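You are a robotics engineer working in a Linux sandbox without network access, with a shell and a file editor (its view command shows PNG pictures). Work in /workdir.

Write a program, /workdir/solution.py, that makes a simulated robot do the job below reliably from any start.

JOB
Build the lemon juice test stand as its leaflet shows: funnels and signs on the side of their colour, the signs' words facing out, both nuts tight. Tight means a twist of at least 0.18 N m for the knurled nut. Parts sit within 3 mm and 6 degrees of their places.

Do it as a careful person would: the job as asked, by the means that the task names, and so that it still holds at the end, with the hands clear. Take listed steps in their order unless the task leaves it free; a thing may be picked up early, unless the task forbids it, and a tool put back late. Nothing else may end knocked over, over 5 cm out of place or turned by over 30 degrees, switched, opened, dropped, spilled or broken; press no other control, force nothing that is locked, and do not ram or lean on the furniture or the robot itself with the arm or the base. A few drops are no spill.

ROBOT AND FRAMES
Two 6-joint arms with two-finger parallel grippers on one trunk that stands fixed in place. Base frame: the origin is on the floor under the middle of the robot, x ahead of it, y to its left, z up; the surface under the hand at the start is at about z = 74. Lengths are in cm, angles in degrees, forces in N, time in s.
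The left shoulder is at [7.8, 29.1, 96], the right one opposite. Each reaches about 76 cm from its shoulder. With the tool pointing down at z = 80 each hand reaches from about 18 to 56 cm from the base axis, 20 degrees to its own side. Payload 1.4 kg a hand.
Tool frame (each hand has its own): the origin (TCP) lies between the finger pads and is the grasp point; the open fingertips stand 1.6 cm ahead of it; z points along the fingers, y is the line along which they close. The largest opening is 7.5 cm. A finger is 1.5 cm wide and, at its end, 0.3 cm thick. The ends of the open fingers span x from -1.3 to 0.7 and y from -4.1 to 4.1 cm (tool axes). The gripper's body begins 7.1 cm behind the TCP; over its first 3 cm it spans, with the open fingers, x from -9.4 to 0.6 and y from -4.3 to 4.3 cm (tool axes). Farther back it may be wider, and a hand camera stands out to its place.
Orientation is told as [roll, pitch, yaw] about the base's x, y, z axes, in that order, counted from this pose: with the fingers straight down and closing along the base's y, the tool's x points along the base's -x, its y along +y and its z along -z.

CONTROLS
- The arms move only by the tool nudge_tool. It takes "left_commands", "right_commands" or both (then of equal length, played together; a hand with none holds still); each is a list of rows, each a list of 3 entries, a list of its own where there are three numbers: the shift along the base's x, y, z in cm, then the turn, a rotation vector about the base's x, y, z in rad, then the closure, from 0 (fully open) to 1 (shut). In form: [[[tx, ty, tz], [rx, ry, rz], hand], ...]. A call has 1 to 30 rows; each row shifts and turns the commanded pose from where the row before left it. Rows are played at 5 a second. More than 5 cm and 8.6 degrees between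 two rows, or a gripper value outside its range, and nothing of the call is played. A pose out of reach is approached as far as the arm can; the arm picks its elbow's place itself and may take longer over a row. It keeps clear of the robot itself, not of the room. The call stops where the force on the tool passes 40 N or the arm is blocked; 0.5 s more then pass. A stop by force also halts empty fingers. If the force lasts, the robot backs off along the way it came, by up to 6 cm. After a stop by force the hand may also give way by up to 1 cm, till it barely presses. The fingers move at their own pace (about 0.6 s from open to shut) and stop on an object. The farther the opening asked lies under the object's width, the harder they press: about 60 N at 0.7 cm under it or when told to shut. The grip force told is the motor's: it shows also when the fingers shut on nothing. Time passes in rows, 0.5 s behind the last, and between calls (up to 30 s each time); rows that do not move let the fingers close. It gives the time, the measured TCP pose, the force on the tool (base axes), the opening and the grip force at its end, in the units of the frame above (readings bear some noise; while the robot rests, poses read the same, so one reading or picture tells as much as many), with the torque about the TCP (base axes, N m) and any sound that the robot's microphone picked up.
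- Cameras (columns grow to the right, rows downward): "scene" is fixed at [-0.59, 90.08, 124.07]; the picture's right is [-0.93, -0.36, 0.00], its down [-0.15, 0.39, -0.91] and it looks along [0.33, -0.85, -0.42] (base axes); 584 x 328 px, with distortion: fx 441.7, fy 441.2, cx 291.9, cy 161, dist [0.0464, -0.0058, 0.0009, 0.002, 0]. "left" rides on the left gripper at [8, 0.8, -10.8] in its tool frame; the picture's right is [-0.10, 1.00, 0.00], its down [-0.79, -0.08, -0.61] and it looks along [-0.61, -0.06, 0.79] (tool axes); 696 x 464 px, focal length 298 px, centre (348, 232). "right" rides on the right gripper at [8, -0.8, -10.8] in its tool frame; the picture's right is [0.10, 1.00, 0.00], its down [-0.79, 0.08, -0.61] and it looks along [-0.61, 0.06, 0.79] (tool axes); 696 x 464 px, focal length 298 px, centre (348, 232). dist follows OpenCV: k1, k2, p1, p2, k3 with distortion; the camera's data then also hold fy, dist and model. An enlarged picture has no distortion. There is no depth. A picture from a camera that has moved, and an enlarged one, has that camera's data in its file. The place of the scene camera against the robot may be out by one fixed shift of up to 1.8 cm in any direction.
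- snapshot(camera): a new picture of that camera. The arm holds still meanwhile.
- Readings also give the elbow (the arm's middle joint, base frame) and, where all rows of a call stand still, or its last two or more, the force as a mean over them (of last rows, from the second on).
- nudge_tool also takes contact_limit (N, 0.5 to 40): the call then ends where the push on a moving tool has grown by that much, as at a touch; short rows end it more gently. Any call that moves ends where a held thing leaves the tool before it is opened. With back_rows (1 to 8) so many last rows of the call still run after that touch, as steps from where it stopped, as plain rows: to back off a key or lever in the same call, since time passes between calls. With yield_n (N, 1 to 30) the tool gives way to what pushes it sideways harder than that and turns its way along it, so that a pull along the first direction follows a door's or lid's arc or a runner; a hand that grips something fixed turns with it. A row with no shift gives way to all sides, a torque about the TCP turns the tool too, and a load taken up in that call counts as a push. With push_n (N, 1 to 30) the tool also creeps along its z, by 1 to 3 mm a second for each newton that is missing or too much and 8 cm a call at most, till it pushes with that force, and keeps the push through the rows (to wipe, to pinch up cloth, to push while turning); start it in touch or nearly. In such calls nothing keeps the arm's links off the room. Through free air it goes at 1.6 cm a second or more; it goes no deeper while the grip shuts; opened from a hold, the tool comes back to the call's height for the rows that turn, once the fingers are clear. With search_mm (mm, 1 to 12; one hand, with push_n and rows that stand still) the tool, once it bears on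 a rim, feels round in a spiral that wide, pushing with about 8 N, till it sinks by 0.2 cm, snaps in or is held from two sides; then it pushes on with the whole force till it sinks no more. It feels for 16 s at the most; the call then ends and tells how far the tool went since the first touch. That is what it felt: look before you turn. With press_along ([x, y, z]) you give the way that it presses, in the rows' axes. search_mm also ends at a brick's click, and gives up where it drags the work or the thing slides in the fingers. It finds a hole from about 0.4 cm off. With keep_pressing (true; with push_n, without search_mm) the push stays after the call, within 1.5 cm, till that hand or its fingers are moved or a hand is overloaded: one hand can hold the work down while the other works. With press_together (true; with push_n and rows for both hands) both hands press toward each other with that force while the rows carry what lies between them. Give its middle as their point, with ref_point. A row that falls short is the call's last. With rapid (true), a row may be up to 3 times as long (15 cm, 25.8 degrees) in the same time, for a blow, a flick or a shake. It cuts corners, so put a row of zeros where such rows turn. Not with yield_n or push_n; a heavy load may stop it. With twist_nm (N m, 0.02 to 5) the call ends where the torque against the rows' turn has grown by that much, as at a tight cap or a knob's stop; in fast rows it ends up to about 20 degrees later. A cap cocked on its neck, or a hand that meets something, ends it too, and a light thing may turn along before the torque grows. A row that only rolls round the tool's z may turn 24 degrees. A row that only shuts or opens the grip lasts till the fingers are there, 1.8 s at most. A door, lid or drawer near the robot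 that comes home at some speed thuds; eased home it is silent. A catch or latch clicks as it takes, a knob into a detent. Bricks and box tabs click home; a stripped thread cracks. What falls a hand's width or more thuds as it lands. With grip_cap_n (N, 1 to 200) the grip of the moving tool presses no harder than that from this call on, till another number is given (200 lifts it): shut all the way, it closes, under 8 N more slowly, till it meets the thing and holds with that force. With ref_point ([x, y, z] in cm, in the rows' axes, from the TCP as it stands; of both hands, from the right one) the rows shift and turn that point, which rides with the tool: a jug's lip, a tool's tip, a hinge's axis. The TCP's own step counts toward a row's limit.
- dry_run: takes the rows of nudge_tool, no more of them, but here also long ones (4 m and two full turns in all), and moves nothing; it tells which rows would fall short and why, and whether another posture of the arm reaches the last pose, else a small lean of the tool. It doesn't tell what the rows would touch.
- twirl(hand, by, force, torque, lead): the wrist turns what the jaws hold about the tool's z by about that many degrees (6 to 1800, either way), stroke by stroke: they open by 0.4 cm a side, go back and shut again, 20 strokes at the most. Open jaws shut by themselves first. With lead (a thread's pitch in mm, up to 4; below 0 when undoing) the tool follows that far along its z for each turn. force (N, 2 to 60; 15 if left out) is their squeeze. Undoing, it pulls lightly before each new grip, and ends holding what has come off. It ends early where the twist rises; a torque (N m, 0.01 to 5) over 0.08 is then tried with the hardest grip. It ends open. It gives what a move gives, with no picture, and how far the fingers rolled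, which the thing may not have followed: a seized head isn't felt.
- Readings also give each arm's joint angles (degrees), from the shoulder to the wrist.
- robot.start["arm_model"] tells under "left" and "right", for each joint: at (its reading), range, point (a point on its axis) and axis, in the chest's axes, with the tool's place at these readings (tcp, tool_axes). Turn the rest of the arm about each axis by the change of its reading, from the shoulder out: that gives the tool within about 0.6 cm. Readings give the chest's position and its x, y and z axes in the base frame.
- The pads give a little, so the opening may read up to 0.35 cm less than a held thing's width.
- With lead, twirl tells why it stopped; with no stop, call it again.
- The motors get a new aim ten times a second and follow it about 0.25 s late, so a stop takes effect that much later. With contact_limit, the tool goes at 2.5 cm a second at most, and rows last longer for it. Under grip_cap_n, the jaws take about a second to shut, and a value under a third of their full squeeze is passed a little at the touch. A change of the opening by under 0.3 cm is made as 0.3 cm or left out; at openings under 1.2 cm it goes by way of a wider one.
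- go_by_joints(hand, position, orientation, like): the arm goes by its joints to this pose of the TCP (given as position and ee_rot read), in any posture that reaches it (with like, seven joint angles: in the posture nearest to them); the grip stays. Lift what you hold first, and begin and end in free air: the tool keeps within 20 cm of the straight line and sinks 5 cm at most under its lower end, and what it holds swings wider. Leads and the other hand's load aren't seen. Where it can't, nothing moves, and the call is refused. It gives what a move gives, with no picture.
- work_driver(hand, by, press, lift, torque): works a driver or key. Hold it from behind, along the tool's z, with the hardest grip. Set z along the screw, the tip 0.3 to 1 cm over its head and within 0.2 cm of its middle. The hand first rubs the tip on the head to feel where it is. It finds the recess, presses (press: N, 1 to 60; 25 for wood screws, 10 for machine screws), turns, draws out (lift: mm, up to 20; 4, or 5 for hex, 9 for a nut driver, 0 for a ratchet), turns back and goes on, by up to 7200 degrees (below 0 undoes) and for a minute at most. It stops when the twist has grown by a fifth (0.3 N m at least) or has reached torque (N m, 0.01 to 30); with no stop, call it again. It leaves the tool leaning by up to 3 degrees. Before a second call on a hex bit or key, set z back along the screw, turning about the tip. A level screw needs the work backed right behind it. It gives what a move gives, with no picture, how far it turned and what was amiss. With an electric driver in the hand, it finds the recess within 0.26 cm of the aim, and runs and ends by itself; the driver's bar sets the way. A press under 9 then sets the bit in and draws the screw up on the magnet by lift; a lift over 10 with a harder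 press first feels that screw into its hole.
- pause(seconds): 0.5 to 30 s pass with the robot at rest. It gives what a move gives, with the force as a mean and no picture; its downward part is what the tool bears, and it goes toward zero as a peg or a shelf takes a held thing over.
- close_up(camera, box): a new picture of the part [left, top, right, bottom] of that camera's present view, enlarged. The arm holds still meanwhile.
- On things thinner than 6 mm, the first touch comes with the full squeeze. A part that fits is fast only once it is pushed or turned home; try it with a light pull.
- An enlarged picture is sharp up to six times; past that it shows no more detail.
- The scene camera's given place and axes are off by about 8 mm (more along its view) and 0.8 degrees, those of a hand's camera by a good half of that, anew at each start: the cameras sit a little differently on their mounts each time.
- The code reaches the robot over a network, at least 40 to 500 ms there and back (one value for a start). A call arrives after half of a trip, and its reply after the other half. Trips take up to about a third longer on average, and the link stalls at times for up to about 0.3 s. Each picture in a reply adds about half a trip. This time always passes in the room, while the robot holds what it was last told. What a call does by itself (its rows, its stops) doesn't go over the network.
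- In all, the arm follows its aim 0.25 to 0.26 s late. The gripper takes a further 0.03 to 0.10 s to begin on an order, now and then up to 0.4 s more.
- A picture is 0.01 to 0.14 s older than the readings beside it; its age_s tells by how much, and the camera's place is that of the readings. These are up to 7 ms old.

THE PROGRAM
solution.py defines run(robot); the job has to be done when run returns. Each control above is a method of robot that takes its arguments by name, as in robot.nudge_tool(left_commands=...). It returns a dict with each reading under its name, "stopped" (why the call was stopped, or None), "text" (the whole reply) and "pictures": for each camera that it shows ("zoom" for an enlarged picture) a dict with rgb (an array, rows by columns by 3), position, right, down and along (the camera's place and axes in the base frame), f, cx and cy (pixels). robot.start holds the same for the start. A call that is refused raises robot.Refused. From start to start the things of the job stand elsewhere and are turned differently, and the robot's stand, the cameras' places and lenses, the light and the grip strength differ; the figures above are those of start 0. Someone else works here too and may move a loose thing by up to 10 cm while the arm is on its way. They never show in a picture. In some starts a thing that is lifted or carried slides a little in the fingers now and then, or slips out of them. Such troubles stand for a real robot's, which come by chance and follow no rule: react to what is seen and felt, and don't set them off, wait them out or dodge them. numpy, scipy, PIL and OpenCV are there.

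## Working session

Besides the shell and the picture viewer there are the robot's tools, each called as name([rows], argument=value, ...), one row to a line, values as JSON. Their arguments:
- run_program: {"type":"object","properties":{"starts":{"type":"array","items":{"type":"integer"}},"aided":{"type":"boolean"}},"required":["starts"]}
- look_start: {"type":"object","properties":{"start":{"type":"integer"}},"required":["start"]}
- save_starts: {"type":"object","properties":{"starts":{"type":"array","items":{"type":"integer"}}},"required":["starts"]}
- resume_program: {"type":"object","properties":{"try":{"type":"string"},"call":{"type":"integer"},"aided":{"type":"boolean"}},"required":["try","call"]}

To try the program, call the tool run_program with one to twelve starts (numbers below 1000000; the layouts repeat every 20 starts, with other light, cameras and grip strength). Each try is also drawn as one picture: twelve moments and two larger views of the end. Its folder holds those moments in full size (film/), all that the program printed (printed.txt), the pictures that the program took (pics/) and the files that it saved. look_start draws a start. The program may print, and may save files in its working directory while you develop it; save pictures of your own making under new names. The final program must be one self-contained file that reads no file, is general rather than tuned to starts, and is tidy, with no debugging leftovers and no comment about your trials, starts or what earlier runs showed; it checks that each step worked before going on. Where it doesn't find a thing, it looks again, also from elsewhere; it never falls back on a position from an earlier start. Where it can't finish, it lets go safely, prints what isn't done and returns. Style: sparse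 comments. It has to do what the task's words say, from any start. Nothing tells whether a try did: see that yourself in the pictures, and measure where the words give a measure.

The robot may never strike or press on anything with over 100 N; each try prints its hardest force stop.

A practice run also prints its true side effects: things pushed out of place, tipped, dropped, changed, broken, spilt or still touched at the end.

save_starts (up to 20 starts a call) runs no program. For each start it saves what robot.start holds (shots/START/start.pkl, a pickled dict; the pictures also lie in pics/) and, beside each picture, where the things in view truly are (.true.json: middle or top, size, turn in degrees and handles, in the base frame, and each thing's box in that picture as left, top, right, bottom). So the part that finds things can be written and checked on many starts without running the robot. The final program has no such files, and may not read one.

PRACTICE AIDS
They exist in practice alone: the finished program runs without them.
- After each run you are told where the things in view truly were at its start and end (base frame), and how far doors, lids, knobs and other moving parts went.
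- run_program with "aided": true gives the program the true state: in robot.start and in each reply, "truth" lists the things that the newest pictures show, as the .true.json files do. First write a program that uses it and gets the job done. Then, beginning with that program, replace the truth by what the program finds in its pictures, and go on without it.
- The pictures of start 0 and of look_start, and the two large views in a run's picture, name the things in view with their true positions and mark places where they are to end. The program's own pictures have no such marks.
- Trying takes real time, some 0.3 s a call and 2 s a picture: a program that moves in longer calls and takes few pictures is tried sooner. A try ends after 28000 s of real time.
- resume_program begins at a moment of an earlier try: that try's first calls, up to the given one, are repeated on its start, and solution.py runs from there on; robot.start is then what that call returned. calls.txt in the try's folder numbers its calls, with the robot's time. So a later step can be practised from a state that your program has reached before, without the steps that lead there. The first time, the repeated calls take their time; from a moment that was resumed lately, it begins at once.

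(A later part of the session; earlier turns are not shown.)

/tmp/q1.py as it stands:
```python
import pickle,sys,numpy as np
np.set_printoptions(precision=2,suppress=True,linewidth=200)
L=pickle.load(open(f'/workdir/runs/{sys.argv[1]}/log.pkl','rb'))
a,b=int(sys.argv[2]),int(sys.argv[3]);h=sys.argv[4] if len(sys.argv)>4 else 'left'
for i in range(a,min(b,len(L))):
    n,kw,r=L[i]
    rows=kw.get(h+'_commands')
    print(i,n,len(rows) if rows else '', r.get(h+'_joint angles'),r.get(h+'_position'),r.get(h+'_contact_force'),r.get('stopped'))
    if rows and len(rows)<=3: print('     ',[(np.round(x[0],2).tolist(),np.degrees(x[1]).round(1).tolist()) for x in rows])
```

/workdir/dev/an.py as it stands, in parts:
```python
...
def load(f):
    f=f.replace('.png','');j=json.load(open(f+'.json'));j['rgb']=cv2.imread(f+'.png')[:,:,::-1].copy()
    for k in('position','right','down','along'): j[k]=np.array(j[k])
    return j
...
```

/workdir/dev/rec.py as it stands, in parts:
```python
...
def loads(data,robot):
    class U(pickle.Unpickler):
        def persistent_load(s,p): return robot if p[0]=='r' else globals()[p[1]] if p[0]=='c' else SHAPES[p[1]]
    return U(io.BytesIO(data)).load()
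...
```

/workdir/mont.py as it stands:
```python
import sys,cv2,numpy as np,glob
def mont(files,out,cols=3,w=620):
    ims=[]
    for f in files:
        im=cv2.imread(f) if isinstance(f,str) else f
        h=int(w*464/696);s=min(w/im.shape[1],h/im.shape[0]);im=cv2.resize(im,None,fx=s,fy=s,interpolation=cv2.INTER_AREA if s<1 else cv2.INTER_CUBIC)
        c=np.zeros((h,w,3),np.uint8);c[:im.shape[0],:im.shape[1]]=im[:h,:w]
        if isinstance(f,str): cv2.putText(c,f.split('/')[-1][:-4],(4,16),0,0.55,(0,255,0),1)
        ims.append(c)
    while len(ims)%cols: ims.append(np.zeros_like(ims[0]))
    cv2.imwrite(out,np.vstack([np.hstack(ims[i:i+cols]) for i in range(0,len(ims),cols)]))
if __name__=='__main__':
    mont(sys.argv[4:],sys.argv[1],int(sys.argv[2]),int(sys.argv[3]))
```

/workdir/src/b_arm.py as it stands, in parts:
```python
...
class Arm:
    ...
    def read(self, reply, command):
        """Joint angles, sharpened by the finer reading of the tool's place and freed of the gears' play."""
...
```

View /workdir/v/a.png

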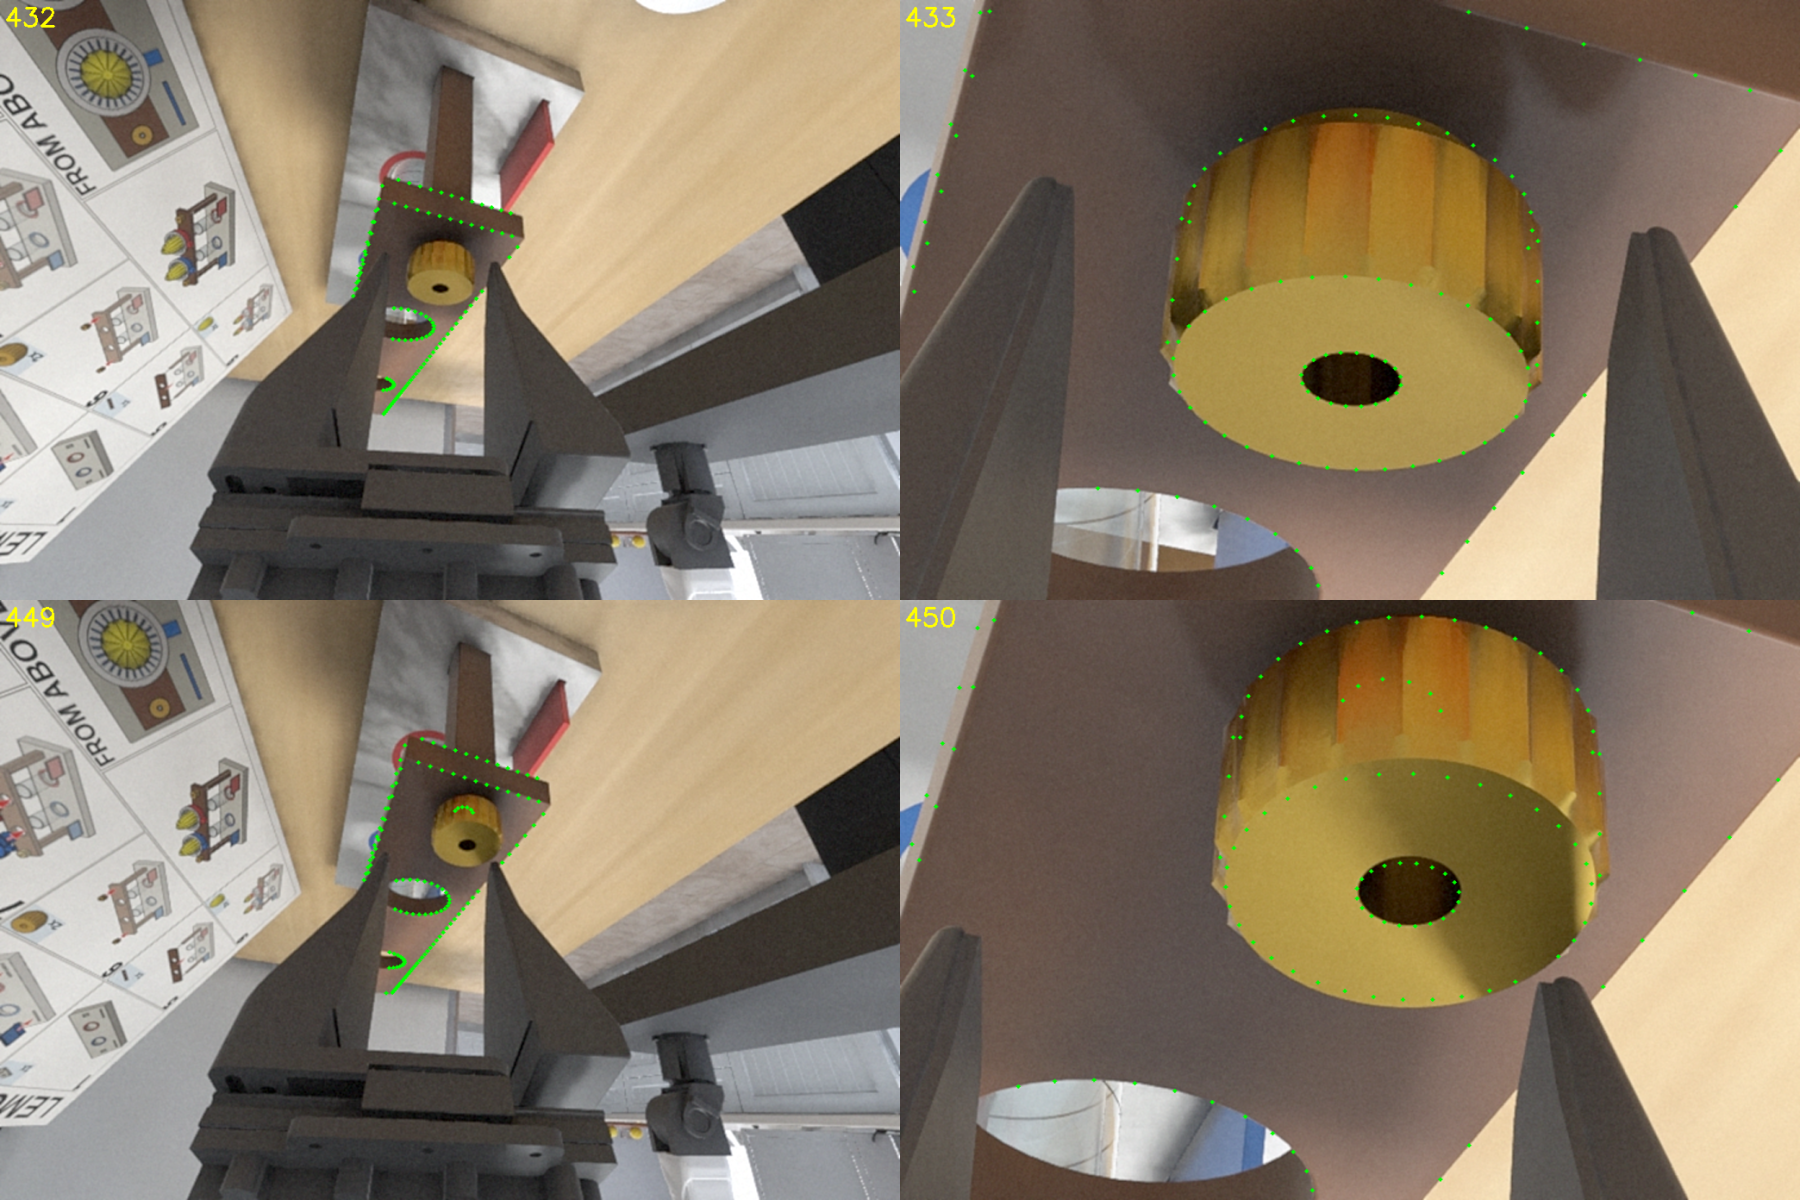

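```bash
cd /workdir && grep -n "TROUBLE\|CK\|REACH\|STOP\|tighten\|result\|SOUND\|DROP\|again" runs/038_start9/say.txt | cut -c1-200; sed -n '/CK.*post-1/,/CK.*bridge0/p' runs/038_start9/say.txt | cut -c1-200
```

```text
26:CK 46 survey 93.0 85
50:    result [ 0.16 -0.   -0.17  0.11  0.62  1.02]
52:CK 80 sign1 164.9 134
77:    result [ 0.17 -0.05 -0.17 -0.01  0.24 -0.35]
79:CK 114 sign-1 208.7 166
102:    result [ 0.03  0.09 -0.14 -0.27  0.25 90.31]
104:CK 144 glass1 251.0 192
127:    result [ 0.    0.01 -0.13  0.04 -0.16 30.34]
129:CK 180 glass-1 303.1 226
154:    result [ 0.19  0.07 -0.13  0.05  0.15  1.88]
156:CK 219 post1 359.2 252
181:    result [ 0.13  0.18 -0.18  0.11  0.12  0.89]
183:CK 252 post-1 404.6 291
229:    TROUBLE a pose is out of reach
256:    result [ -0.1   -0.03  -0.14  -0.06   1.26 179.98]
258:CK 382 bridge0 585.6 473
282:    result [ 0.24  0.04 -0.02 -0.75  0.15 44.28]
354:   STOP 579 stopped in row 8 (right hand): the torque grew by the amount asked; the commanded pose is now the measured one
359:   tighten 8.0 0.25 2.46
361:   tighten 16.0 0.39 2.46
363:CK 590 nut1 1060.3 827
397:    result [-0.04  0.01 -0.11 -0.22  0.77 59.84]
442:   STOP 748 stopped in row 8 (left hand): the torque grew by the amount asked; the commanded pose is now the measured one
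447:   tighten 8.0 0.33 2.46
449:CK 758 nut-1 1445.8 1171
473:    result [ 0.26 -0.08 -0.09 -0.01 -0.52 -0.59]
475:CK 797 funnel1 1502.8 1224
510:    result [ 0.2   0.23 -0.22  0.18 -0.1   6.24]
512:CK 860 funnel-1 1606.6 1305
524:    TROUBLE the arm did not get there
526:    TROUBLE the arm did not get there
553:    result [-0.17 -0.1   0.02  0.21 -0.09 90.21]
555:CK 916 sieve1 1711.0 1358
593:    result [   0.09   -0.01    0.28    0.38   -0.23 -171.39]
595:CK 974 sieve-1 1805.0 1408
622:    result [-0.22  0.06 -0.02  0.43 -0.34  4.18]
624:CK 1017 cone1 1883.4 1469
650:    result [-0.07  0.18 -0.    0.25 -0.01  4.37]
652:CK 1058 cone-1 1960.0 1533
CK 252 post-1 404.6 291
404.6 253 bridge [('pick', 'left', 28, [40.05,  5.21])), ('seat', 'left', 28, [56.89,  7.82]))]
    see bridge 0.87 0.75 224 [-0.02 -0.2  -0.03 -0.08 -0.19 -0.15]
    came [ 0.02  0.14 -0.04 -0.21  0.08  0.13]
     trim 1 [-0.06 -0.01 -0.04 -0.77  0.51 -0.05]
    width 6.54
    held bridge 0.84 0.66 202 [ 0.09  0.02  0.03  0.02 -0.09 -0.01]
    held bridge 0.83 0.7 201 [-0.02  0.   -0.    0.07  0.38  0.13]
417.3 262 bridge [('seat', 'left', 29, [56.89,  7.82]))]
    held bridge 0.83 0.6 292 [-0.01  0.02  0.01  0.06 -0.01  0.03]
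    base slab 0.76 0.46 225 [ 0.16 -0.05 -0.04 -0.01  0.04  0.12]
    came [-0.3  -0.07  2.25  0.13  0.52 -0.07]
     trim 2 [-0.23  0.12 -0.01 -0.2   0.79 -0.14]
    held bridge 0.82 0.64 308 [ 0.    0.    0.    0.   -0.05  0.01]
    base slab 0.71 0.45 210 [-0.1  -0.01 -0.    0.17 -0.26 -0.08]
     trim 6 [-0.44  0.15  0.05  0.44  0.91 -0.14]
    probe 2.2 [ 0.67 -0.35  2.08 -0.86 -1.25  0.11]
    wiggle [ 0.89 -0.89  1.72 -2.68 -1.75  0.51]
    down [ 1.03 -0.92  1.42 -3.52 -3.14  0.66]
    held bridge 0.8 0.64 324 [-0.    0.    0.    0.02 -0.01 -0.03]
    base slab 0.5 0.12 186 [ 0.05 -0.13  0.   -0.12  0.13 -0.15]
    seen [ 1.19 -1.06  1.38 -4.22 -3.66  1.28]
    TRUE [('funnel bridge', [57.2, 7.5, 88.3], -80.0, 5)]
    came [ 0.   -0.18  2.24 -0.32 -0.16  0.05]
     trim 2 [-0.16  0.12  0.05  0.15  0.74 -0.24]
    held bridge 0.83 0.66 306 [-0.    0.    0.    0.   -0.02  0.01]
    base slab 0.74 0.52 204 [-0.    0.08 -0.05 -0.08  0.16  0.12]
     trim 6 [-0.2   0.13 -0.09 -0.17  1.22 -0.09]
    probe 2.2 [ 0.24 -0.23  2.28  0.03 -1.44  0.09]
    wiggle [ 0.53 -0.24  2.32  0.13 -2.29  0.05]
    held bridge 0.81 0.64 310 [-0.    0.    0.    0.03 -0.06  0.03]
    base slab 0.71 0.48 198 [ 0.06  0.01  0.16 -0.12  0.7   0.1 ]
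    seen [ 0.32 -0.29  2.17  0.25 -3.05 -0.08]
    TRUE [('funnel bridge', [56.5, 8.1, 89.2], -81.0, 2)]
    came [-0.19 -0.    1.98  0.35  0.54 -0.19]
     trim 2 [-0.32  0.17  0.14  0.17  0.93  0.1 ]
    held bridge 0.82 0.62 310 [ 0.    0.    0.    0.04 -0.08  0.05]
    base slab 0.7 0.44 204 [ 0.02 -0.05 -0.08  0.48 -0.16 -0.28]
     trim 6 [-0.5   0.31  0.24  1.69  0.91 -0.07]
    probe 2.2 [ 0.52 -0.41  2.   -1.88 -1.22  0.07]
    wiggle [ 0.68 -0.77  1.71 -3.14 -1.71  0.64]
    down [ 0.83 -0.87  1.38 -4.09 -3.17  0.79]
    held bridge 0.8 0.61 321 [-0.    0.   -0.    0.   -0.04 -0.01]
    base slab 0.43 0.14 187 [ 0.   -0.1  -0.01 -0.29  0.07  0.19]
    seen [ 1.14 -0.95  1.35 -4.73 -4.07  1.56]
    TRUE [('funnel bridge', [57.3, 7.5, 88.3], -80.0, 5)]
    TROUBLE a pose is out of reach
511.8 337 bridge [('table', 'left', 28, [35.5,  8. ])), ('pick', 'left', 42, [35.5,  8. ])), ('seat', 'left', 42, [57.12,  7.71]))]
    held bridge 0.83 0.68 201 [ 0.01 -0.   -0.01  0.04 -0.04  0.06]
    set [-0.18 -0.11 -0.14 -0.04  0.17 -0.12]
    see bridge 0.85 0.72 229 [ 0.05 -0.03  0.05 -0.2  -0.2   0.27]
537.9 346 bridge [('pick', 'left', 42, [35.43,  7.87])), ('seat', 'left', 42, [57.12,  7.71]))]
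    see bridge 0.89 0.75 228 [-0.08  0.01 -0.09  0.13  0.31 -0.09]
    came [-0.01  0.2  -0.11  0.39  0.16 -0.08]
     trim 1 [ 0.   -0.04 -0.02 -0.35  0.19 -0.46]
    width 6.51
    held bridge 0.86 0.74 195 [ 0.19  0.03 -0.01 -0.44  0.39 -0.15]
    held bridge 0.87 0.76 202 [ 0.    0.   -0.   -0.02  0.12 -0.  ]
550.3 355 bridge [('seat', 'left', 43, [57.12,  7.71]))]
    held bridge 0.84 0.68 308 [ 0.    0.01 -0.01 -0.01 -0.02 -0.04]
    base slab 0.66 0.43 161 [-0.11  0.05 -0.2  -0.63 -0.79  0.03]
    came [-0.2  -0.07  2.25 -0.13  0.72 -0.3 ]
     trim 2 [ 0.1   0.02 -0.12 -0.02 -0.25  0.1 ]
    held bridge 0.85 0.73 313 [ 0.    0.   -0.   -0.04 -0.03 -0.04]
    base slab 0.74 0.61 164 [ 0.01 -0.03  0.07  0.03 -0.1  -0.06]
     trim 4 [-0.04  0.01 -0.17  0.23 -0.03 -0.08]
    probe 2.2 [-0.12  0.1   1.51  0.29  0.86  0.11]
    down [ 0.22  0.02  0.1   0.12 -0.11  0.07]
    held bridge 0.85 0.76 267 [-0.01  0.    0.01  0.02  0.05  0.04]
    base slab 0.7 0.42 158 [ 0.13  0.    0.14 -0.15  0.6   0.  ]
    seen [ 0.09  0.01  0.04  0.23 -1.02  0.18]
    TRUE [('funnel bridge', [56.2, 8.5, 87.0], -81.0, 0)]
    see bridge 0.84 0.69 214 [-0.19 -0.06 -0.05 -0.35 -0.19 -0.21]
    result [ -0.1   -0.03  -0.14  -0.06   1.26 179.98]
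    TRUE [('funnel bridge', [56.0, 8.4, 87.0], -82.0, 0)]
CK 382 bridge0 585.6 473
```

```bash
cd /workdir && python3 /tmp/q1.py 038_start9 262 290 left | cut -c1-200; sed -n 513,530p runs/038_start9/say.txt | cut -c1-200; python3 /tmp/q1.py 038_start9 868 880 right | cut -c1-200
```

```text
262 nudge_tool 24 [25.6, 58.5, 0.0, 33.0, 68.9, 105.9, 30.3] [55.4, 9.01, 91.23] [-10.8, 4.9, -3.3] None
263 nudge_tool 6 [25.6, 58.1, 0.0, 33.9, 68.5, 105.5, 30.2] [55.31, 8.96, 91.2] [-6.4, 2.4, -1.9] None
264 snapshot  None None None None
265 close_up  None None None None
266 close_up  None None None None
267 nudge_tool 5 [25.6, 58.5, 0.0, 35.1, 66.3, 105.6, 30.2] [55.76, 8.8, 90.41] [-1.9, -0.1, 1.5] None
268 nudge_tool 1 [25.6, 57.7, 0.0, 36.7, 64.9, 105.6, 30.2] [55.8, 8.71, 90.37] [10.0, -5.0, 4.1] None
      [([-0.58, -0.22, 1.64], [-0.6, -0.5, 0.4])]
269 nudge_tool 3 [25.6, 58.2, 0.0, 35.8, 65.0, 106.3, 30.3] [56.11, 8.76, 90.49] [-0.2, -0.4, -1.5] None
      [([0.65, -0.2, 0.16], [-0.4, -1.6, 0.1]), ([0.7, 0.51, 0.23], [1.7, -2.1, 1.0]), ([-0.7, -0.51, -0.23], [-1.7, 2.1, -1.0])]
270 nudge_tool 3 [25.6, 57.7, 0.0, 36.3, 64.4, 106.3, 30.2] [56.22, 8.78, 90.67] [5.8, -3.0, 2.8] None
      [([-0.16, 0.08, -0.04], [0.2, 0.4, 0.0]), ([-0.86, 0.41, -0.19], [1.0, 2.1, 0.0]), ([0.86, -0.41, 0.19], [-1.0, -2.1, -0.0])]
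271 nudge_tool 3 [25.6, 58.1, 0.0, 36.1, 64.5, 106.3, 30.2] [56.22, 8.75, 90.43] [1.8, -1.1, -0.7] None
      [([0.2, -0.09, 0.05], [-0.2, -0.5, 0.0]), ([-1.13, 0.54, -0.26], [1.3, 2.7, -0.0]), ([1.13, -0.54, 0.26], [-1.3, -2.7, 0.0])]
272 snapshot  None None None None
273 close_up  None None None None
274 close_up  None None None None
275 nudge_tool 1 [25.6, 57.6, 0.0, 37.2, 63.8, 106.3, 30.2] [56.2, 8.78, 90.39] [8.7, -3.4, 1.4] None
      [([-0.2, 0.17, -0.25], [0.5, 0.4, 0.1])]
276 nudge_tool 3 [25.6, 58.2, 0.0, 35.9, 64.5, 106.1, 30.2] [56.21, 8.65, 90.4] [-2.1, 1.4, -1.2] None
      [([0.1, -0.1, 0.02], [-0.3, -0.2, -0.1]), ([-1.68, 0.12, -0.39], [-0.2, 4.3, -0.7]), ([1.68, -0.12, 0.39], [0.2, -4.3, 0.7])]
277 nudge_tool 3 [25.6, 57.7, 0.0, 37.0, 64.0, 106.1, 30.2] [56.12, 8.73, 90.4] [5.7, -2.4, 1.0] None
      [([-0.31, 0.15, -0.08], [0.4, 0.7, 0.0]), ([-1.5, 0.71, -0.3], [1.7, 3.6, -0.0]), ([1.5, -0.71, 0.3], [-1.7, -3.6, 0.0])]
278 nudge_tool 3 [25.6, 57.8, 0.0, 36.6, 64.2, 106.0, 30.2] [56.13, 8.7, 90.42] [3.7, -1.8, 0.5] None
      [([0.23, -0.13, 0.06], [-0.3, -0.5, -0.0]), ([-1.71, 0.24, -0.38], [0.2, 4.3, -0.6]), ([1.71, -0.24, 0.38], [-0.2, -4.3, 0.6])]
279 nudge_tool 3 [25.6, 57.5, 0.0, 37.4, 63.8, 106.1, 30.2] [56.11, 8.78, 90.38] [9.8, -4.6, 2.8] None
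      [([-0.1, 0.05, -0.02], [0.1, 0.2, -0.0]), ([-1.51, 0.71, -0.31], [1.7, 3.6, -0.0]), ([1.51, -0.71, 0.31], [-1.7, -3.6, 0.0])]
280 nudge_tool 3 [25.7, 57.3, 0.0, 37.6, 63.8, 106.0, 30.2] [56.02, 8.71, 90.37] [8.0, -3.7, 1.8] None
      [([0.19, -0.11, 0.05], [-0.3, -0.4, -0.0]), ([-1.68, 0.17, -0.38], [0.0, 4.3, -0.7]), ([1.68, -0.17, 0.38], [-0.0, -4.3, 0.7])]
281 nudge_tool 3 [25.6, 57.7, 0.0, 36.8, 64.2, 106.0, 30.2] [56.08, 8.75, 90.39] [-1.0, 0.9, -1.6] None
      [([0.04, 0.01, 0.01], [0.0, -0.1, 0.0]), ([-1.15, 1.03, -0.23], [2.8, 2.6, 0.5]), ([1.15, -1.03, 0.23], [-2.8, -2.6, -0.5])]
282 nudge_tool 3 [25.6, 57.2, 0.0, 38.2, 62.9, 106.0, 30.2] [56.26, 8.7, 90.31] [8.0, -4.5, 2.1] None
      [([-0.19, 0.09, -0.05], [0.2, 0.5, 0.0]), ([-1.4, 0.67, -0.29], [1.6, 3.4, 0.0]), ([1.4, -0.67, 0.29], [-1.6, -3.4, -0.0])]
283 nudge_tool 5 [25.5, 57.6, 0.0, 37.7, 62.5, 105.8, 30.3] [56.44, 8.54, 90.17] [-3.6, 0.2, 0.0] None
284 nudge_tool 8 [25.5, 57.0, 0.0, 40.1, 60.0, 104.7, 31.2] [56.6, 8.11, 89.67] [2.8, -0.7, 7.1] None
285 nudge_tool 10 [25.4, 54.0, 0.0, 46.4, 54.6, 104.6, 31.4] [56.77, 8.05, 89.53] [9.0, -3.7, 4.1] None
286 nudge_tool 8 [25.4, 54.0, 0.0, 47.3, 53.7, 104.5, 32.1] [56.82, 7.97, 89.23] [-2.0, 1.3, 5.5] None
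287 snapshot  None None None None
288 close_up  None None None None
289 close_up  None None None None
1606.6 861 sieve [('pick', 'left', 42, [ 41.74, -17.75])), ('seat', 'left', 42, [58.16,  2.74]))]
    see sieve 0.83 0.7 148 [ 0.22  0.02  0.1  -0.44  0.07 13.43]
1615.4 864 sieve [('pick', 'left', 42, [ 41.96, -17.73])), ('seat', 'left', 42, [58.16,  2.74]))]
    see sieve 0.82 0.68 152 [ 0.01 -0.02 -0.07 -0.46 -0.03 -0.31]
    came [ 0.19 -0.26  0.35 -0.7  -0.41 -1.93]
     trim 3 [ 0.24  0.11  0.14  0.1  -0.43 -2.12]
    sank [ 0.13  0.34 -0.55  0.74 -0.17 -2.3 ]
    width 1.23
    held sieve 0.84 0.79 131 [ 0.01  0.04  0.05  0.01 -0.51 -0.14]
    held sieve 0.79 0.71 131 [-0.    0.    0.    0.03 -0.    0.01]
1632.7 877 sieve [('seat', 'left', 42, [58.16,  2.74]))]
    TROUBLE the arm did not get there
1642.4 879 sieve [('seat', 'left', 42, [58.16,  2.74]))]
    TROUBLE the arm did not get there
1644.6 880 sieve [('table', 'left', 42, [41.5,  8. ])), ('pick', 'right', 49, [41.5,  8. ])), ('seat', 'right', 49, [58.16,  2.74]))]
    held sieve 0.8 0.75 131 [ 0.01 -0.   -0.   -0.14  0.03 -0.19]
    set [ 0.   -0.24 -0.08 -0.37 -0.05  0.91]
    see sieve 0.8 0.71 152 [ 0.11  0.05  0.06 -0.24 -0.18  0.84]
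868 nudge_tool  [-15.1, -6.5, 0.0, 92.4, 86.4, 91.2, -13.4] [26.89, -37.03, 105.59] [0.8, 0.0, -2.0] None
869 nudge_tool  [-15.1, -6.5, 0.0, 92.4, 86.4, 91.2, -13.4] [26.89, -37.03, 105.59] [0.9, -0.4, -0.3] None
870 nudge_tool  [-15.1, -6.5, 0.0, 92.4, 86.4, 91.2, -13.4] [26.89, -37.03, 105.6] [1.0, 0.3, -1.1] None
871 nudge_tool  [-15.1, -6.5, 0.0, 92.4, 86.4, 91.2, -13.4] [26.89, -37.03, 105.6] [-0.2, 0.2, -0.8] None
872 nudge_tool  [-15.1, -6.5, 0.0, 92.4, 86.4, 91.2, -13.4] [26.89, -37.03, 105.6] [1.3, -0.6, -0.2] None
873 nudge_tool  [-15.1, -6.5, 0.0, 92.4, 86.4, 91.2, -13.4] [26.89, -37.03, 105.61] [0.7, 0.8, -0.2] None
874 close_up  None None None None
875 nudge_tool  [-15.1, -6.5, 0.0, 92.4, 86.4, 91.2, -13.4] [26.88, -37.05, 105.62] [1.5, -0.5, 0.5] None
876 close_up  None None None None
877 nudge_tool  [-15.1, -6.6, 0.0, 92.4, 86.4, 91.2, -13.3] [26.87, -37.05, 105.64] [1.2, 0.1, -0.4] None
878 nudge_tool  [-15.1, -6.6, 0.0, 92.3, 86.4, 91.2, -13.3] [26.87, -37.05, 105.64] [1.2, 0.1, 0.2] None
879 nudge_tool  [-15.1, -6.6, 0.0, 92.3, 86.5, 91.2, -13.3] [26.87, -37.05, 105.65] [0.7, -0.7, 0.2] None
```

```bash
cd /workdir && python3 /tmp/q1.py 038_start9 861 881 left | cut -c1-200; python3 - <<'E'
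import pickle
L=pickle.load(open('/workdir/runs/038_start9/log.pkl','rb'))
print(L[878][2]['text']);print(L[879][2]['text'][:500])
E
```

```text
861 nudge_tool 30 [44.1, 49.9, 0.0, 64.9, 35.4, 65.0, -30.6] [42.22, -12.1, 86.02] [-7.1, 6.7, -0.4] None
862 nudge_tool 6 [45.0, 55.3, 0.0, 71.0, 23.1, 61.6, -35.7] [41.38, -13.46, 79.5] [0.6, -0.8, 2.5] None
863 close_up  None None None None
864 nudge_tool 8 [47.2, 50.5, 0.0, 78.7, 14.5, 71.7, -22.0] [41.25, -13.49, 80.38] [7.1, -5.5, -1.4] None
865 close_up  None None None None
866 nudge_tool 11 [48.7, 60.1, 0.0, 69.8, 15.0, 72.5, -20.8] [41.52, -15.73, 76.25] [-5.5, 7.3, 1.5] None
867 nudge_tool 1 [48.7, 60.0, 0.0, 69.8, 15.0, 72.4, -20.3] [41.5, -15.78, 76.34] [-0.5, 1.5, 0.0] None
      [([0.19, -0.33, 1.65], [-1.7, -1.1, 0.7])]
868 nudge_tool 3 [48.8, 60.0, 0.0, 69.9, 13.1, 72.2, -20.2] [41.8, -16.37, 76.71] [2.9, -0.9, 0.6] None
      [([-0.05, -0.09, 0.04], [-0.3, 0.1, -0.1]), ([0.35, -1.48, 0.91], [-4.0, -2.9, -4.9]), ([-0.35, 1.48, -0.91], [4.0, 2.9, 4.9])]
869 nudge_tool 3 [48.8, 60.0, 0.0, 69.9, 13.3, 72.3, -20.2] [41.75, -16.32, 76.67] [1.1, -1.2, 0.0] None
      [([0.31, -0.37, 0.25], [-1.0, -0.8, 0.1]), ([-0.45, 0.9, -0.55], [2.7, -0.4, -2.9]), ([0.45, -0.9, 0.55], [-2.7, 0.4, 2.9])]
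870 nudge_tool 3 [48.8, 60.0, 0.0, 69.9, 13.7, 72.3, -20.2] [41.67, -16.24, 76.6] [1.0, -0.8, -0.3] None
      [([-0.07, 0.08, -0.05], [0.2, 0.2, 0.0]), ([-0.52, 0.98, -0.59], [2.9, -0.2, -2.9]), ([0.52, -0.98, 0.59], [-2.9, 0.2, 2.9])]
871 nudge_tool 3 [48.8, 59.9, 0.0, 69.9, 14.1, 72.3, -20.2] [41.53, -16.09, 76.55] [2.6, -2.4, 0.5] None
      [([-0.08, 0.09, -0.06], [0.3, 0.2, -0.0]), ([-0.56, 1.02, -0.61], [3.0, -0.1, -2.9]), ([0.56, -1.02, 0.61], [-3.0, 0.1, 2.9])]
872 nudge_tool 5 [48.8, 59.1, 0.0, 69.9, 14.1, 72.3, -19.9] [41.7, -16.35, 77.32] [4.0, -3.5, -2.0] None
873 nudge_tool 1 [48.8, 59.1, 0.0, 69.8, 14.1, 72.3, -19.8] [41.72, -16.37, 77.36] [1.8, -2.3, 0.6] None
      [([0.0, 0.0, 0.0], [0.0, 0.0, 0.0])]
874 close_up  None None None None
875 nudge_tool 7 [49.0, 56.5, 0.0, 68.9, 17.6, 72.4, -19.0] [41.6, -16.45, 79.87] [-0.3, -0.3, -4.1] None
876 close_up  None None None None
877 nudge_tool 30 [33.9, 48.0, 0.0, 28.6, 72.3, 112.4, 29.6] [52.39, 4.04, 102.92] [0.5, -0.7, -3.7] None
878 nudge_tool 10 [32.1, 64.9, 0.0, 17.5, 68.6, 117.4, 35.7] [57.61, 3.9, 94.2] [-3.3, 1.2, -0.4] None
879 nudge_tool 7 [32.1, 63.0, 0.0, 15.6, 70.0, 116.8, 35.5] [57.45, 3.85, 96.85] [-0.6, 0.0, -1.2] None
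880 nudge_tool 30 [31.6, 9.8, 0.0, 118.4, 14.4, 92.4, 3.5] [40.77, 9.11, 89.84] [3.4, -3.4, -0.4] None
time_s: 1642.4
left_position: [57.61, 3.9, 94.2]
left_ee_rot: [3.3, -38.9, 9.6]
left_contact_force: [-3.3, 1.2, -0.4]
left_torque: [-0.01, 0.01, -0.09]
left_grip_width: 1.23
left_finger_force: 22.7
left_joint angles: [32.1, 64.9, 0.0, 17.5, 68.6, 117.4, 35.7]
left_elbow: [27.91, 16.21, 107.2]
right_position: [26.87, -37.05, 105.64]
right_ee_rot: [-3.0, -7.3, -1.7]
right_contact_force: [1.2, 0.1, 0.2]
right_torque: [0.05, -0.05, 0.03]
right_grip_width: 2.16
right_finger_force: 0.2
right_joint angles: [-15.1, -6.6, 0.0, 92.3, 86.4, 91.2, -13.3]
right_elbow: [5.0, -29.69, 122.2]
left joints allow a turn about the tool's z of: [0.0, -80.0]
chest position: [-0.0, 0.01, 96.02]
chest axes: [[1.0, 0.0, 0.0], [0.0, 1.0, 0.0], [0.0, 0.0, 1.0]]
time_s: 1644.6
left_position: [57.45, 3.85, 96.85]
left_ee_rot: [0.9, -40.3, 10.6]
left_contact_force: [-0.6, 0.0, -1.2]
left_torque: [0.01, -0.05, 0.08]
left_grip_width: 1.23
left_finger_force: 21.9
left_joint angles: [32.1, 63.0, 0.0, 15.6, 70.0, 116.8, 35.5]
left_elbow: [27.59, 16.39, 108.0]
right_position: [26.87, -37.05, 105.65]
right_ee_rot: [-3.0, -7.3, -1.7]
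right_contact_force: [0.7, -0.7, 0.2]
right_torque: [0.03, -0.09, 0.06]
right_grip_width: 2.16
right_finger_force: 0.0
right_joint 
```

```bash
cd /workdir && sed -n '450,511p;530,652p' runs/038_start9/say.txt | grep -v "held\|base\|see " | cut -c1-230
```

```text
1445.8 759 red funnel [('pick', 'right', 35, [ 58.83, -14.8 ])), ('seat', 'right', 35, [57.62,  2.7 ]))]
    came [-0.07 -0.01  0.07 -0.18  0.21  0.22]
     trim 2 [ 0.03  0.06  0.13  0.03 -0.07  0.35]
    sank [ 0.03  0.07  0.12  0.02 -0.08  0.35]
    width 1.35
1467.1 771 red funnel [('seat', 'right', 35, [57.62,  2.7 ]))]
    came [-0.17 -0.03  2.54 -0.42  0.31  0.11]
     trim 1 [ 0.02 -0.05 -0.14  0.29 -0.06 -0.05]
     trim 6 [-0.09 -0.06 -0.26  0.14  0.26  0.15]
    probe 2.4 [ 0.   -0.01  1.75 -0.7   0.35 -0.14]
    down [ 0.07  0.01  0.08 -0.41  0.1  -0.27]
    seen [ 0.17 -0.01 -0.02 -0.14 -0.46 -0.51]
    TRUE [('funnel bridge', [56.1, 8.5, 87.0], -81.0, 0), ('blue funnel', [59.5, -37.7, 76.7], 129.0, 0), ('red funnel', [56.0, 3.2, 87.9], -82.0, 0)]
    result [ 0.26 -0.08 -0.09 -0.01 -0.52 -0.59]
    TRUE [('funnel bridge', [56.1, 8.5, 87.0], -81.0, 0), ('blue funnel', [59.5, -37.7, 76.7], 129.0, 0), ('red funnel', [56.0, 3.2, 87.9], -82.0, 0)]
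CK 797 funnel1 1502.8 1224
1502.8 798 blue funnel [('pick', 'right', 14, [ 58.95, -38.98])), ('table', 'right', 14, [40. , -2.5])), ('pick', 'left', 35, [40. , -2.5])), ('seat', 'left', 35, [56.39, 13.12]))]
    came [-0.18  0.04 -0.22  0.32  0.32  0.39]
     trim 1 [ 0.02 -0.   -0.1   0.21 -0.06  0.39]
    width 0.24
1520.9 808 blue funnel [('table', 'right', 14, [40. , -2.5])), ('pick', 'left', 35, [40. , -2.5])), ('seat', 'left', 35, [56.39, 13.12]))]
    set [-0.13  0.04 -0.15 -0.14  0.19  0.13]
1541.0 818 blue funnel [('pick', 'left', 35, [39.93, -2.49])), ('seat', 'left', 35, [56.39, 13.12]))]
    came [ 0.1  -0.03  0.03 -0.29  0.34 -1.87]
     trim 3 [ 0.15  0.12  0.03 -0.23  0.36 -2.14]
    width 1.32
1565.3 831 blue funnel [('seat', 'left', 35, [56.39, 13.12]))]
    came [-0.22 -0.02  2.59 -0.06  0.69  0.8 ]
     trim 2 [ 0.11 -0.05 -0.32  0.07 -0.32 -1.46]
     trim 6 [ 0.    0.21 -0.5   0.96  0.02 -2.08]
    probe 2.4 [-0.05 -0.04  2.39 -0.8   0.47  2.6 ]
    wiggle [-0.15  0.08  1.12 -0.85  1.48  4.07]
    down [ 0.19  0.08  0.12 -1.    1.13  5.05]
    seen [ 0.26  0.08  0.01 -0.54 -0.51  5.7 ]
    TRUE [('funnel bridge', [56.2, 8.5, 87.0], -81.0, 0), ('blue funnel', [54.6, 13.5, 87.9], -76.0, 1), ('red funnel', [56.0, 3.2, 87.9], -82.0, 0)]
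    result [ 0.2   0.23 -0.22  0.18 -0.1   6.24]
    TRUE [('funnel bridge', [56.1, 8.5, 87.0], -81.0, 0), ('blue funnel', [54.6, 13.5, 87.9], -76.0, 0), ('red funnel', [56.0, 3.2, 87.9], -82.0, 0)]
1663.3 889 sieve [('pick', 'right', 49, [41.52,  7.71])), ('seat', 'right', 49, [58.16,  2.74]))]
    came [-0.04 -0.08 -0.09 -0.34  0.05  0.19]
     trim 2 [ 0.06  0.02  0.08  0.13 -0.21  0.22]
    width 1.26
1684.9 900 sieve [('seat', 'right', 48, [58.16,  2.74]))]
    came [-0.06  0.05  1.27  0.06  0.14  0.21]
     trim 1 [ 0.02 -0.06 -0.3  -0.06 -0.   -0.12]
     trim 0 [ 0.01  0.   -0.31 -0.06 -0.   -0.12]
    probe 1.0 [-0.15 -0.1   0.12 -0.65  0.93  0.13]
    down [ 0.05 -0.01  0.09 -0.34  0.51  0.08]
    seen [-0.08 -0.03  0.06 -0.04  0.56  0.01]
    TRUE [('pip sieve', [57.2, 3.3, 91.2], -82.0, 1), ('pip sieve', [40.6, -28.9, 75.6], -97.0, 0)]
    result [-0.17 -0.1   0.02  0.21 -0.09 90.21]
    TRUE [('pip sieve', [57.0, 3.3, 91.2], -82.0, 0), ('pip sieve', [40.6, -28.9, 75.6], -97.0, 0)]
CK 916 sieve1 1711.0 1358
1711.0 917 sieve [('pick', 'right', 7, [ 41.01, -29.39])), ('table', 'right', 7, [40., -4.])), ('pick', 'left', 28, [40., -4.])), ('seat', 'left', 28, [56.68, 13.28]))]
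1716.4 919 sieve [('pick', 'right', 7, [ 40.92, -29.42])), ('table', 'right', 7, [40., -4.])), ('pick', 'left', 28, [40., -4.])), ('seat', 'left', 28, [56.68, 13.28]))]
    came [ 0.03 -0.02  0.15 -0.07 -0.21  0.01]
     trim 0 [ 0.04  0.02  0.16 -0.02 -0.17  0.03]
    sank [-0.26  0.01 -0.29 -0.01  0.71  0.02]
    width 1.26
1728.5 928 sieve [('table', 'right', 8, [40., -4.])), ('pick', 'left', 28, [40., -4.])), ('seat', 'left', 28, [56.68, 13.28]))]
    set [-0.13 -0.03 -0.02 -0.18  0.08  0.15]
1742.2 936 sieve [('pick', 'left', 28, [39.93, -3.99])), ('seat', 'left', 28, [56.68, 13.28]))]
    came [-0.02  0.11 -0.17  0.57 -0.23 -1.52]
     trim 3 [-0.    0.05 -0.14  0.25 -0.14 -1.24]
    sank [ 0.07 -0.    0.06  0.18 -0.47 -1.65]
    width 1.26
1766.9 950 sieve [('seat', 'left', 27, [56.68, 13.28]))]
    came [ 0.01 -0.31  1.25 -0.16  0.4   0.82]
     trim 2 [ 1.    0.21 -0.52 -1.32 -1.83 -2.13]
     trim 6 [ 0.21  0.41 -1.34  0.2   0.08 -3.6 ]
    probe 1.0 [-0.24 -0.22  0.31  0.88  1.67  4.29]
    down [-0.3  -0.31  0.24  0.61  1.76  5.04]
    seen [-0.05 -0.21  0.29  0.54  1.49  6.64]
    TRUE [('pip sieve', [57.3, 3.3, 91.2], -82.0, 1), ('pip sieve', [55.6, 13.4, 91.2], 16.0, 2)]
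    result [   0.09   -0.01    0.28    0.38   -0.23 -171.39]
    TRUE [('pip sieve', [57.0, 3.3, 91.2], -82.0, 0), ('pip sieve', [55.3, 13.5, 91.2], 18.0, 0)]
CK 974 sieve-1 1805.0 1408
1805.0 975 cone [('pick', 'left', 42, [ 29.56, -10.63])), ('seat', 'left', 42, [58.12,  2.63]))]
    came [ 0.17  0.06 -0.16  0.41 -0.15 -0.84]
     trim 3 [-0.03  0.36 -0.41  1.37  0.43 -2.13]
    sank [-0.04  0.14  0.06  0.86  0.02 -2.48]
    width 4.71
1827.1 988 cone [('seat', 'left', 42, [58.12,  2.63]))]
    socket [0.87 0.26 0.24]
1840.3 992 cone [('seat', 'left', 42, [58.12,  2.63]))]
    came [-0.08 -0.12  3.55 -0.25 -0.07  1.2 ]
     trim 2 [ 0.11  0.13 -0.64  0.01  0.24 -1.25]
     trim 6 [-0.04 -0.02 -0.67 -0.07  0.46 -1.42]
    probe 2.9 [-0.07 -0.01  1.99  0.48  1.24  1.92]
    down [-0.07 -0.02  0.19  0.13  1.23  2.54]
    seen [-0.05  0.01  0.11 -0.01  0.16  3.74]
    TRUE [('reamer cone', [57.3, 3.3, 92.7], -168.0, 1), ('reamer cone', [29.9, -20.4, 76.7], -113.0, 0)]
    result [-0.22  0.06 -0.02  0.43 -0.34  4.18]
    TRUE [('reamer cone', [57.0, 3.3, 92.7], -168.0, 0), ('reamer cone', [29.9, -20.4, 76.7], -113.0, 0)]
CK 1017 cone1 1883.4 1469
1883.4 1018 cone [('pick', 'left', 28, [ 30.38, -20.84])), ('seat', 'left', 28, [56.58, 12.92]))]
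    came [ 0.12 -0.06  0.06 -0.04  0.01 -0.49]
     trim 3 [ 0.23  0.05  0.03  0.07  0.16 -0.59]
    width 4.71
1902.6 1030 cone [('seat', 'left', 28, [56.58, 12.92]))]
    socket [0.24 0.2  0.97]
1918.7 1035 cone [('seat', 'left', 28, [56.58, 12.92]))]
    came [-0.12 -0.02  3.53 -0.02 -0.07  0.98]
     trim 2 [ 0.02  0.1  -0.6  -0.    0.37 -1.05]
     trim 5 [-0.06  0.   -0.67 -0.01  0.38 -1.19]
    probe 2.9 [-0.14 -0.07  2.47  0.44  0.94  1.5 ]
    down [-0.1  -0.04  0.29  0.14  0.57  2.26]
    seen [-0.06  0.04  0.12  0.31  0.4   3.59]
    TRUE [('reamer cone', [57.1, 3.3, 92.7], -168.0, 0), ('reamer cone', [55.4, 13.6, 92.7], -69.0, 0)]
    result [-0.07  0.18 -0.    0.25 -0.01  4.37]
    TRUE [('reamer cone', [57.0, 3.3, 92.7], -168.0, 0), ('reamer cone', [55.3, 13.6, 92.7], -69.0, 0)]
CK 1058 cone-1 1960.0 1533
```

```bash
cd /workdir && cat dev/lab.py | head -60; python3 - <<'E'
exec(open('/workdir/dev/lab.py').read())
import glob
for f in sorted(glob.glob('/workdir/runs/038_start9/ck_*.pkl')):
    room=loads(open(f,'rb').read(),None)
    for a in room.arms[:1]: print(f[-20:],a.name,'gain',a.gain,'bias',a.bias,'thr',a.threshold[:,3:].ravel())
for f in sorted(glob.glob('/workdir/runs/038_start9/ck_*.pkl')):
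    room=loads(open(f,'rb').read(),None)
    for a in room.arms[1:]: print(f[-20:],a.name,'gain',a.gain,'bias',a.bias,'thr',a.threshold[:,3:].ravel())
E
```

```text
import sys,glob,os,pickle,time
sys.path.insert(0,'/workdir')
for _f in sorted(glob.glob('/workdir/src/*.py')): exec(compile(open(_f).read(),_f,'exec'))
from mont import mont
from lay import things
np.set_printoptions(precision=2,suppress=True,linewidth=200)
class Fake: pass
def rundir(n,s=None): return glob.glob(f'/workdir/runs/{int(n):03d}_start{"*" if s is None else s}')[0]
def survey_data(d,cal=True):
    r=Fake();r.start=pickle.load(open(d+'/log.pkl','rb'))[0][2];room=Room(r);A={a.name:a for a in room.arms};V=[]
    for p in pickle.load(open(d+'/views.pkl','rb')):
        a=A[p['arm']];a.q=a.command=p['posture'];V.append(View(p,a,[]))
    def repose():
        for v in V: T=v.arm.tool_at(v.posture);v.set_pose(T@v.arm.camera_mount());v.hands=hand_solids(T,7.5)
    repose()
    if os.path.exists(d+'/cal.pkl'): S,F=pickle.load(open(d+'/cal.pkl','rb'))
    else:
        S=[(i,v.inverse@f.pose) for i,v in enumerate(V[:18]) for f in [slab_in(v)] if f];F={a.name:fingers_in([v for v in V if v.arm is a]) for a in room.arms}
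        pickle.dump((S,F),open(d+'/cal.pkl','wb'))
    S=[(V[i],T) for i,T in S];F={A[k]:f for k,f in F.items()}
    slab=calibrate(room.arms,S,F);repose()
    return room,V,S,F,slab
def overlay(view,shape,T,E=None,size=420,pad=15,col=(0,255,0)):
    if E is None:
        eye=apply(inv(T),view.eye);E=shape.outline(eye)
        for s in shape.solids: E=E[~s.hides(eye,E[:,:3],-.04)]
    u=view.project(apply(T,E[:,:3]));lo=u.min(0)-pad;hi=u.max(0)+pad;k=min(size*1.5/(hi-lo)[0],size/(hi-lo)[1]);c=(lo+hi)/2
    o=np.array([size*.75,size/2])-c*k
    im=cv2.warpAffine((255*(view.rgb[:,:,::-1]/255.)**.75).astype(np.uint8),np.array([[k,0,o[0]],[0,k,o[1]]]),(int(size*1.5),size),flags=cv2.INTER_CUBIC)
    for p in u*k+o: cv2.circle(im,(int(p[0]*16),int(p[1]*16)),14,col,-1,cv2.LINE_AA,4)
    return im
KIND={'marble slab':'slab','funnel bridge':'bridge','square post':'post','test glass':'glass','knurled nut':'nut','pip sieve':'sieve','reamer cone':'cone','post holder':'rack'}
def true_parts(i,slab=None,T=None):
    out=[]
    for t in (T or things(i%20)):
        n=t['name'];k=KIND.get(n) or n.split()[1];P=standing(t['centre'][0],t['centre'][1],t['foot_top_z'][0],t['yaw'])
        if k=='funnel': P=P@shift(y=.95)
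        out.append(Part(k,P,None if n in KIND else n.split()[0]))
    if slab is not None:
        D=slab@inv([p for p in out if p.kind=='slab'][0].pose)
        for p in out: p.pose=D@p.pose
    return out
import io
def fits(d):
    class U(pickle.Unpickler):
        def persistent_load(s,p): return None if p[0]=='r' else globals()[p[1]] if p[0]=='c' else SHAPES[p[1]]
    f=open(d+'/fits.pkl','rb');out=[]
    while True:
        try: out.append(U(f).load())
        except EOFError: return out
def ck(d,call):
    class U(pickle.Unpickler):
        def persistent_load(s,p): return None if p[0]=='r' else globals()[p[1]] if p[0]=='c' else SHAPES[p[1]]
    return U(open(glob.glob(f'{d}/ck_{call:04d}_*')[0],'rb')).load()
def view_of(d,v):
    V=View.__new__(View);f=f'{d}/p{v["call"]}.png'
    V.rgb=cv2.imread(f)[:,:,::-1].copy();V.size=np.array(V.rgb.shape[1::-1]);V.f=v['f'];V.centre=v['centre'];V.set_pose(v['pose']);V.hands=[(Solid(c),T) for c,T in v['hands']];V.call=v['call'];return V
def refit(d,F,**k): return Fit(SHAPES[F['kind']],F['guess'],k.pop('spread',F['spread']),[view_of(d,v) for v in F['views']],[(Solid(c),T) for c,T in F['others']],**k)
def show(d,calls,out='v/a.png',cols=3,w=620):
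    """pictures with the visible edge samples of all fits made on them"""Traceback (most recent call last):
  File "<stdin>", line 4, in <module>
NameError: name 'loads' is not defined. Did you mean: 'locals'?
```

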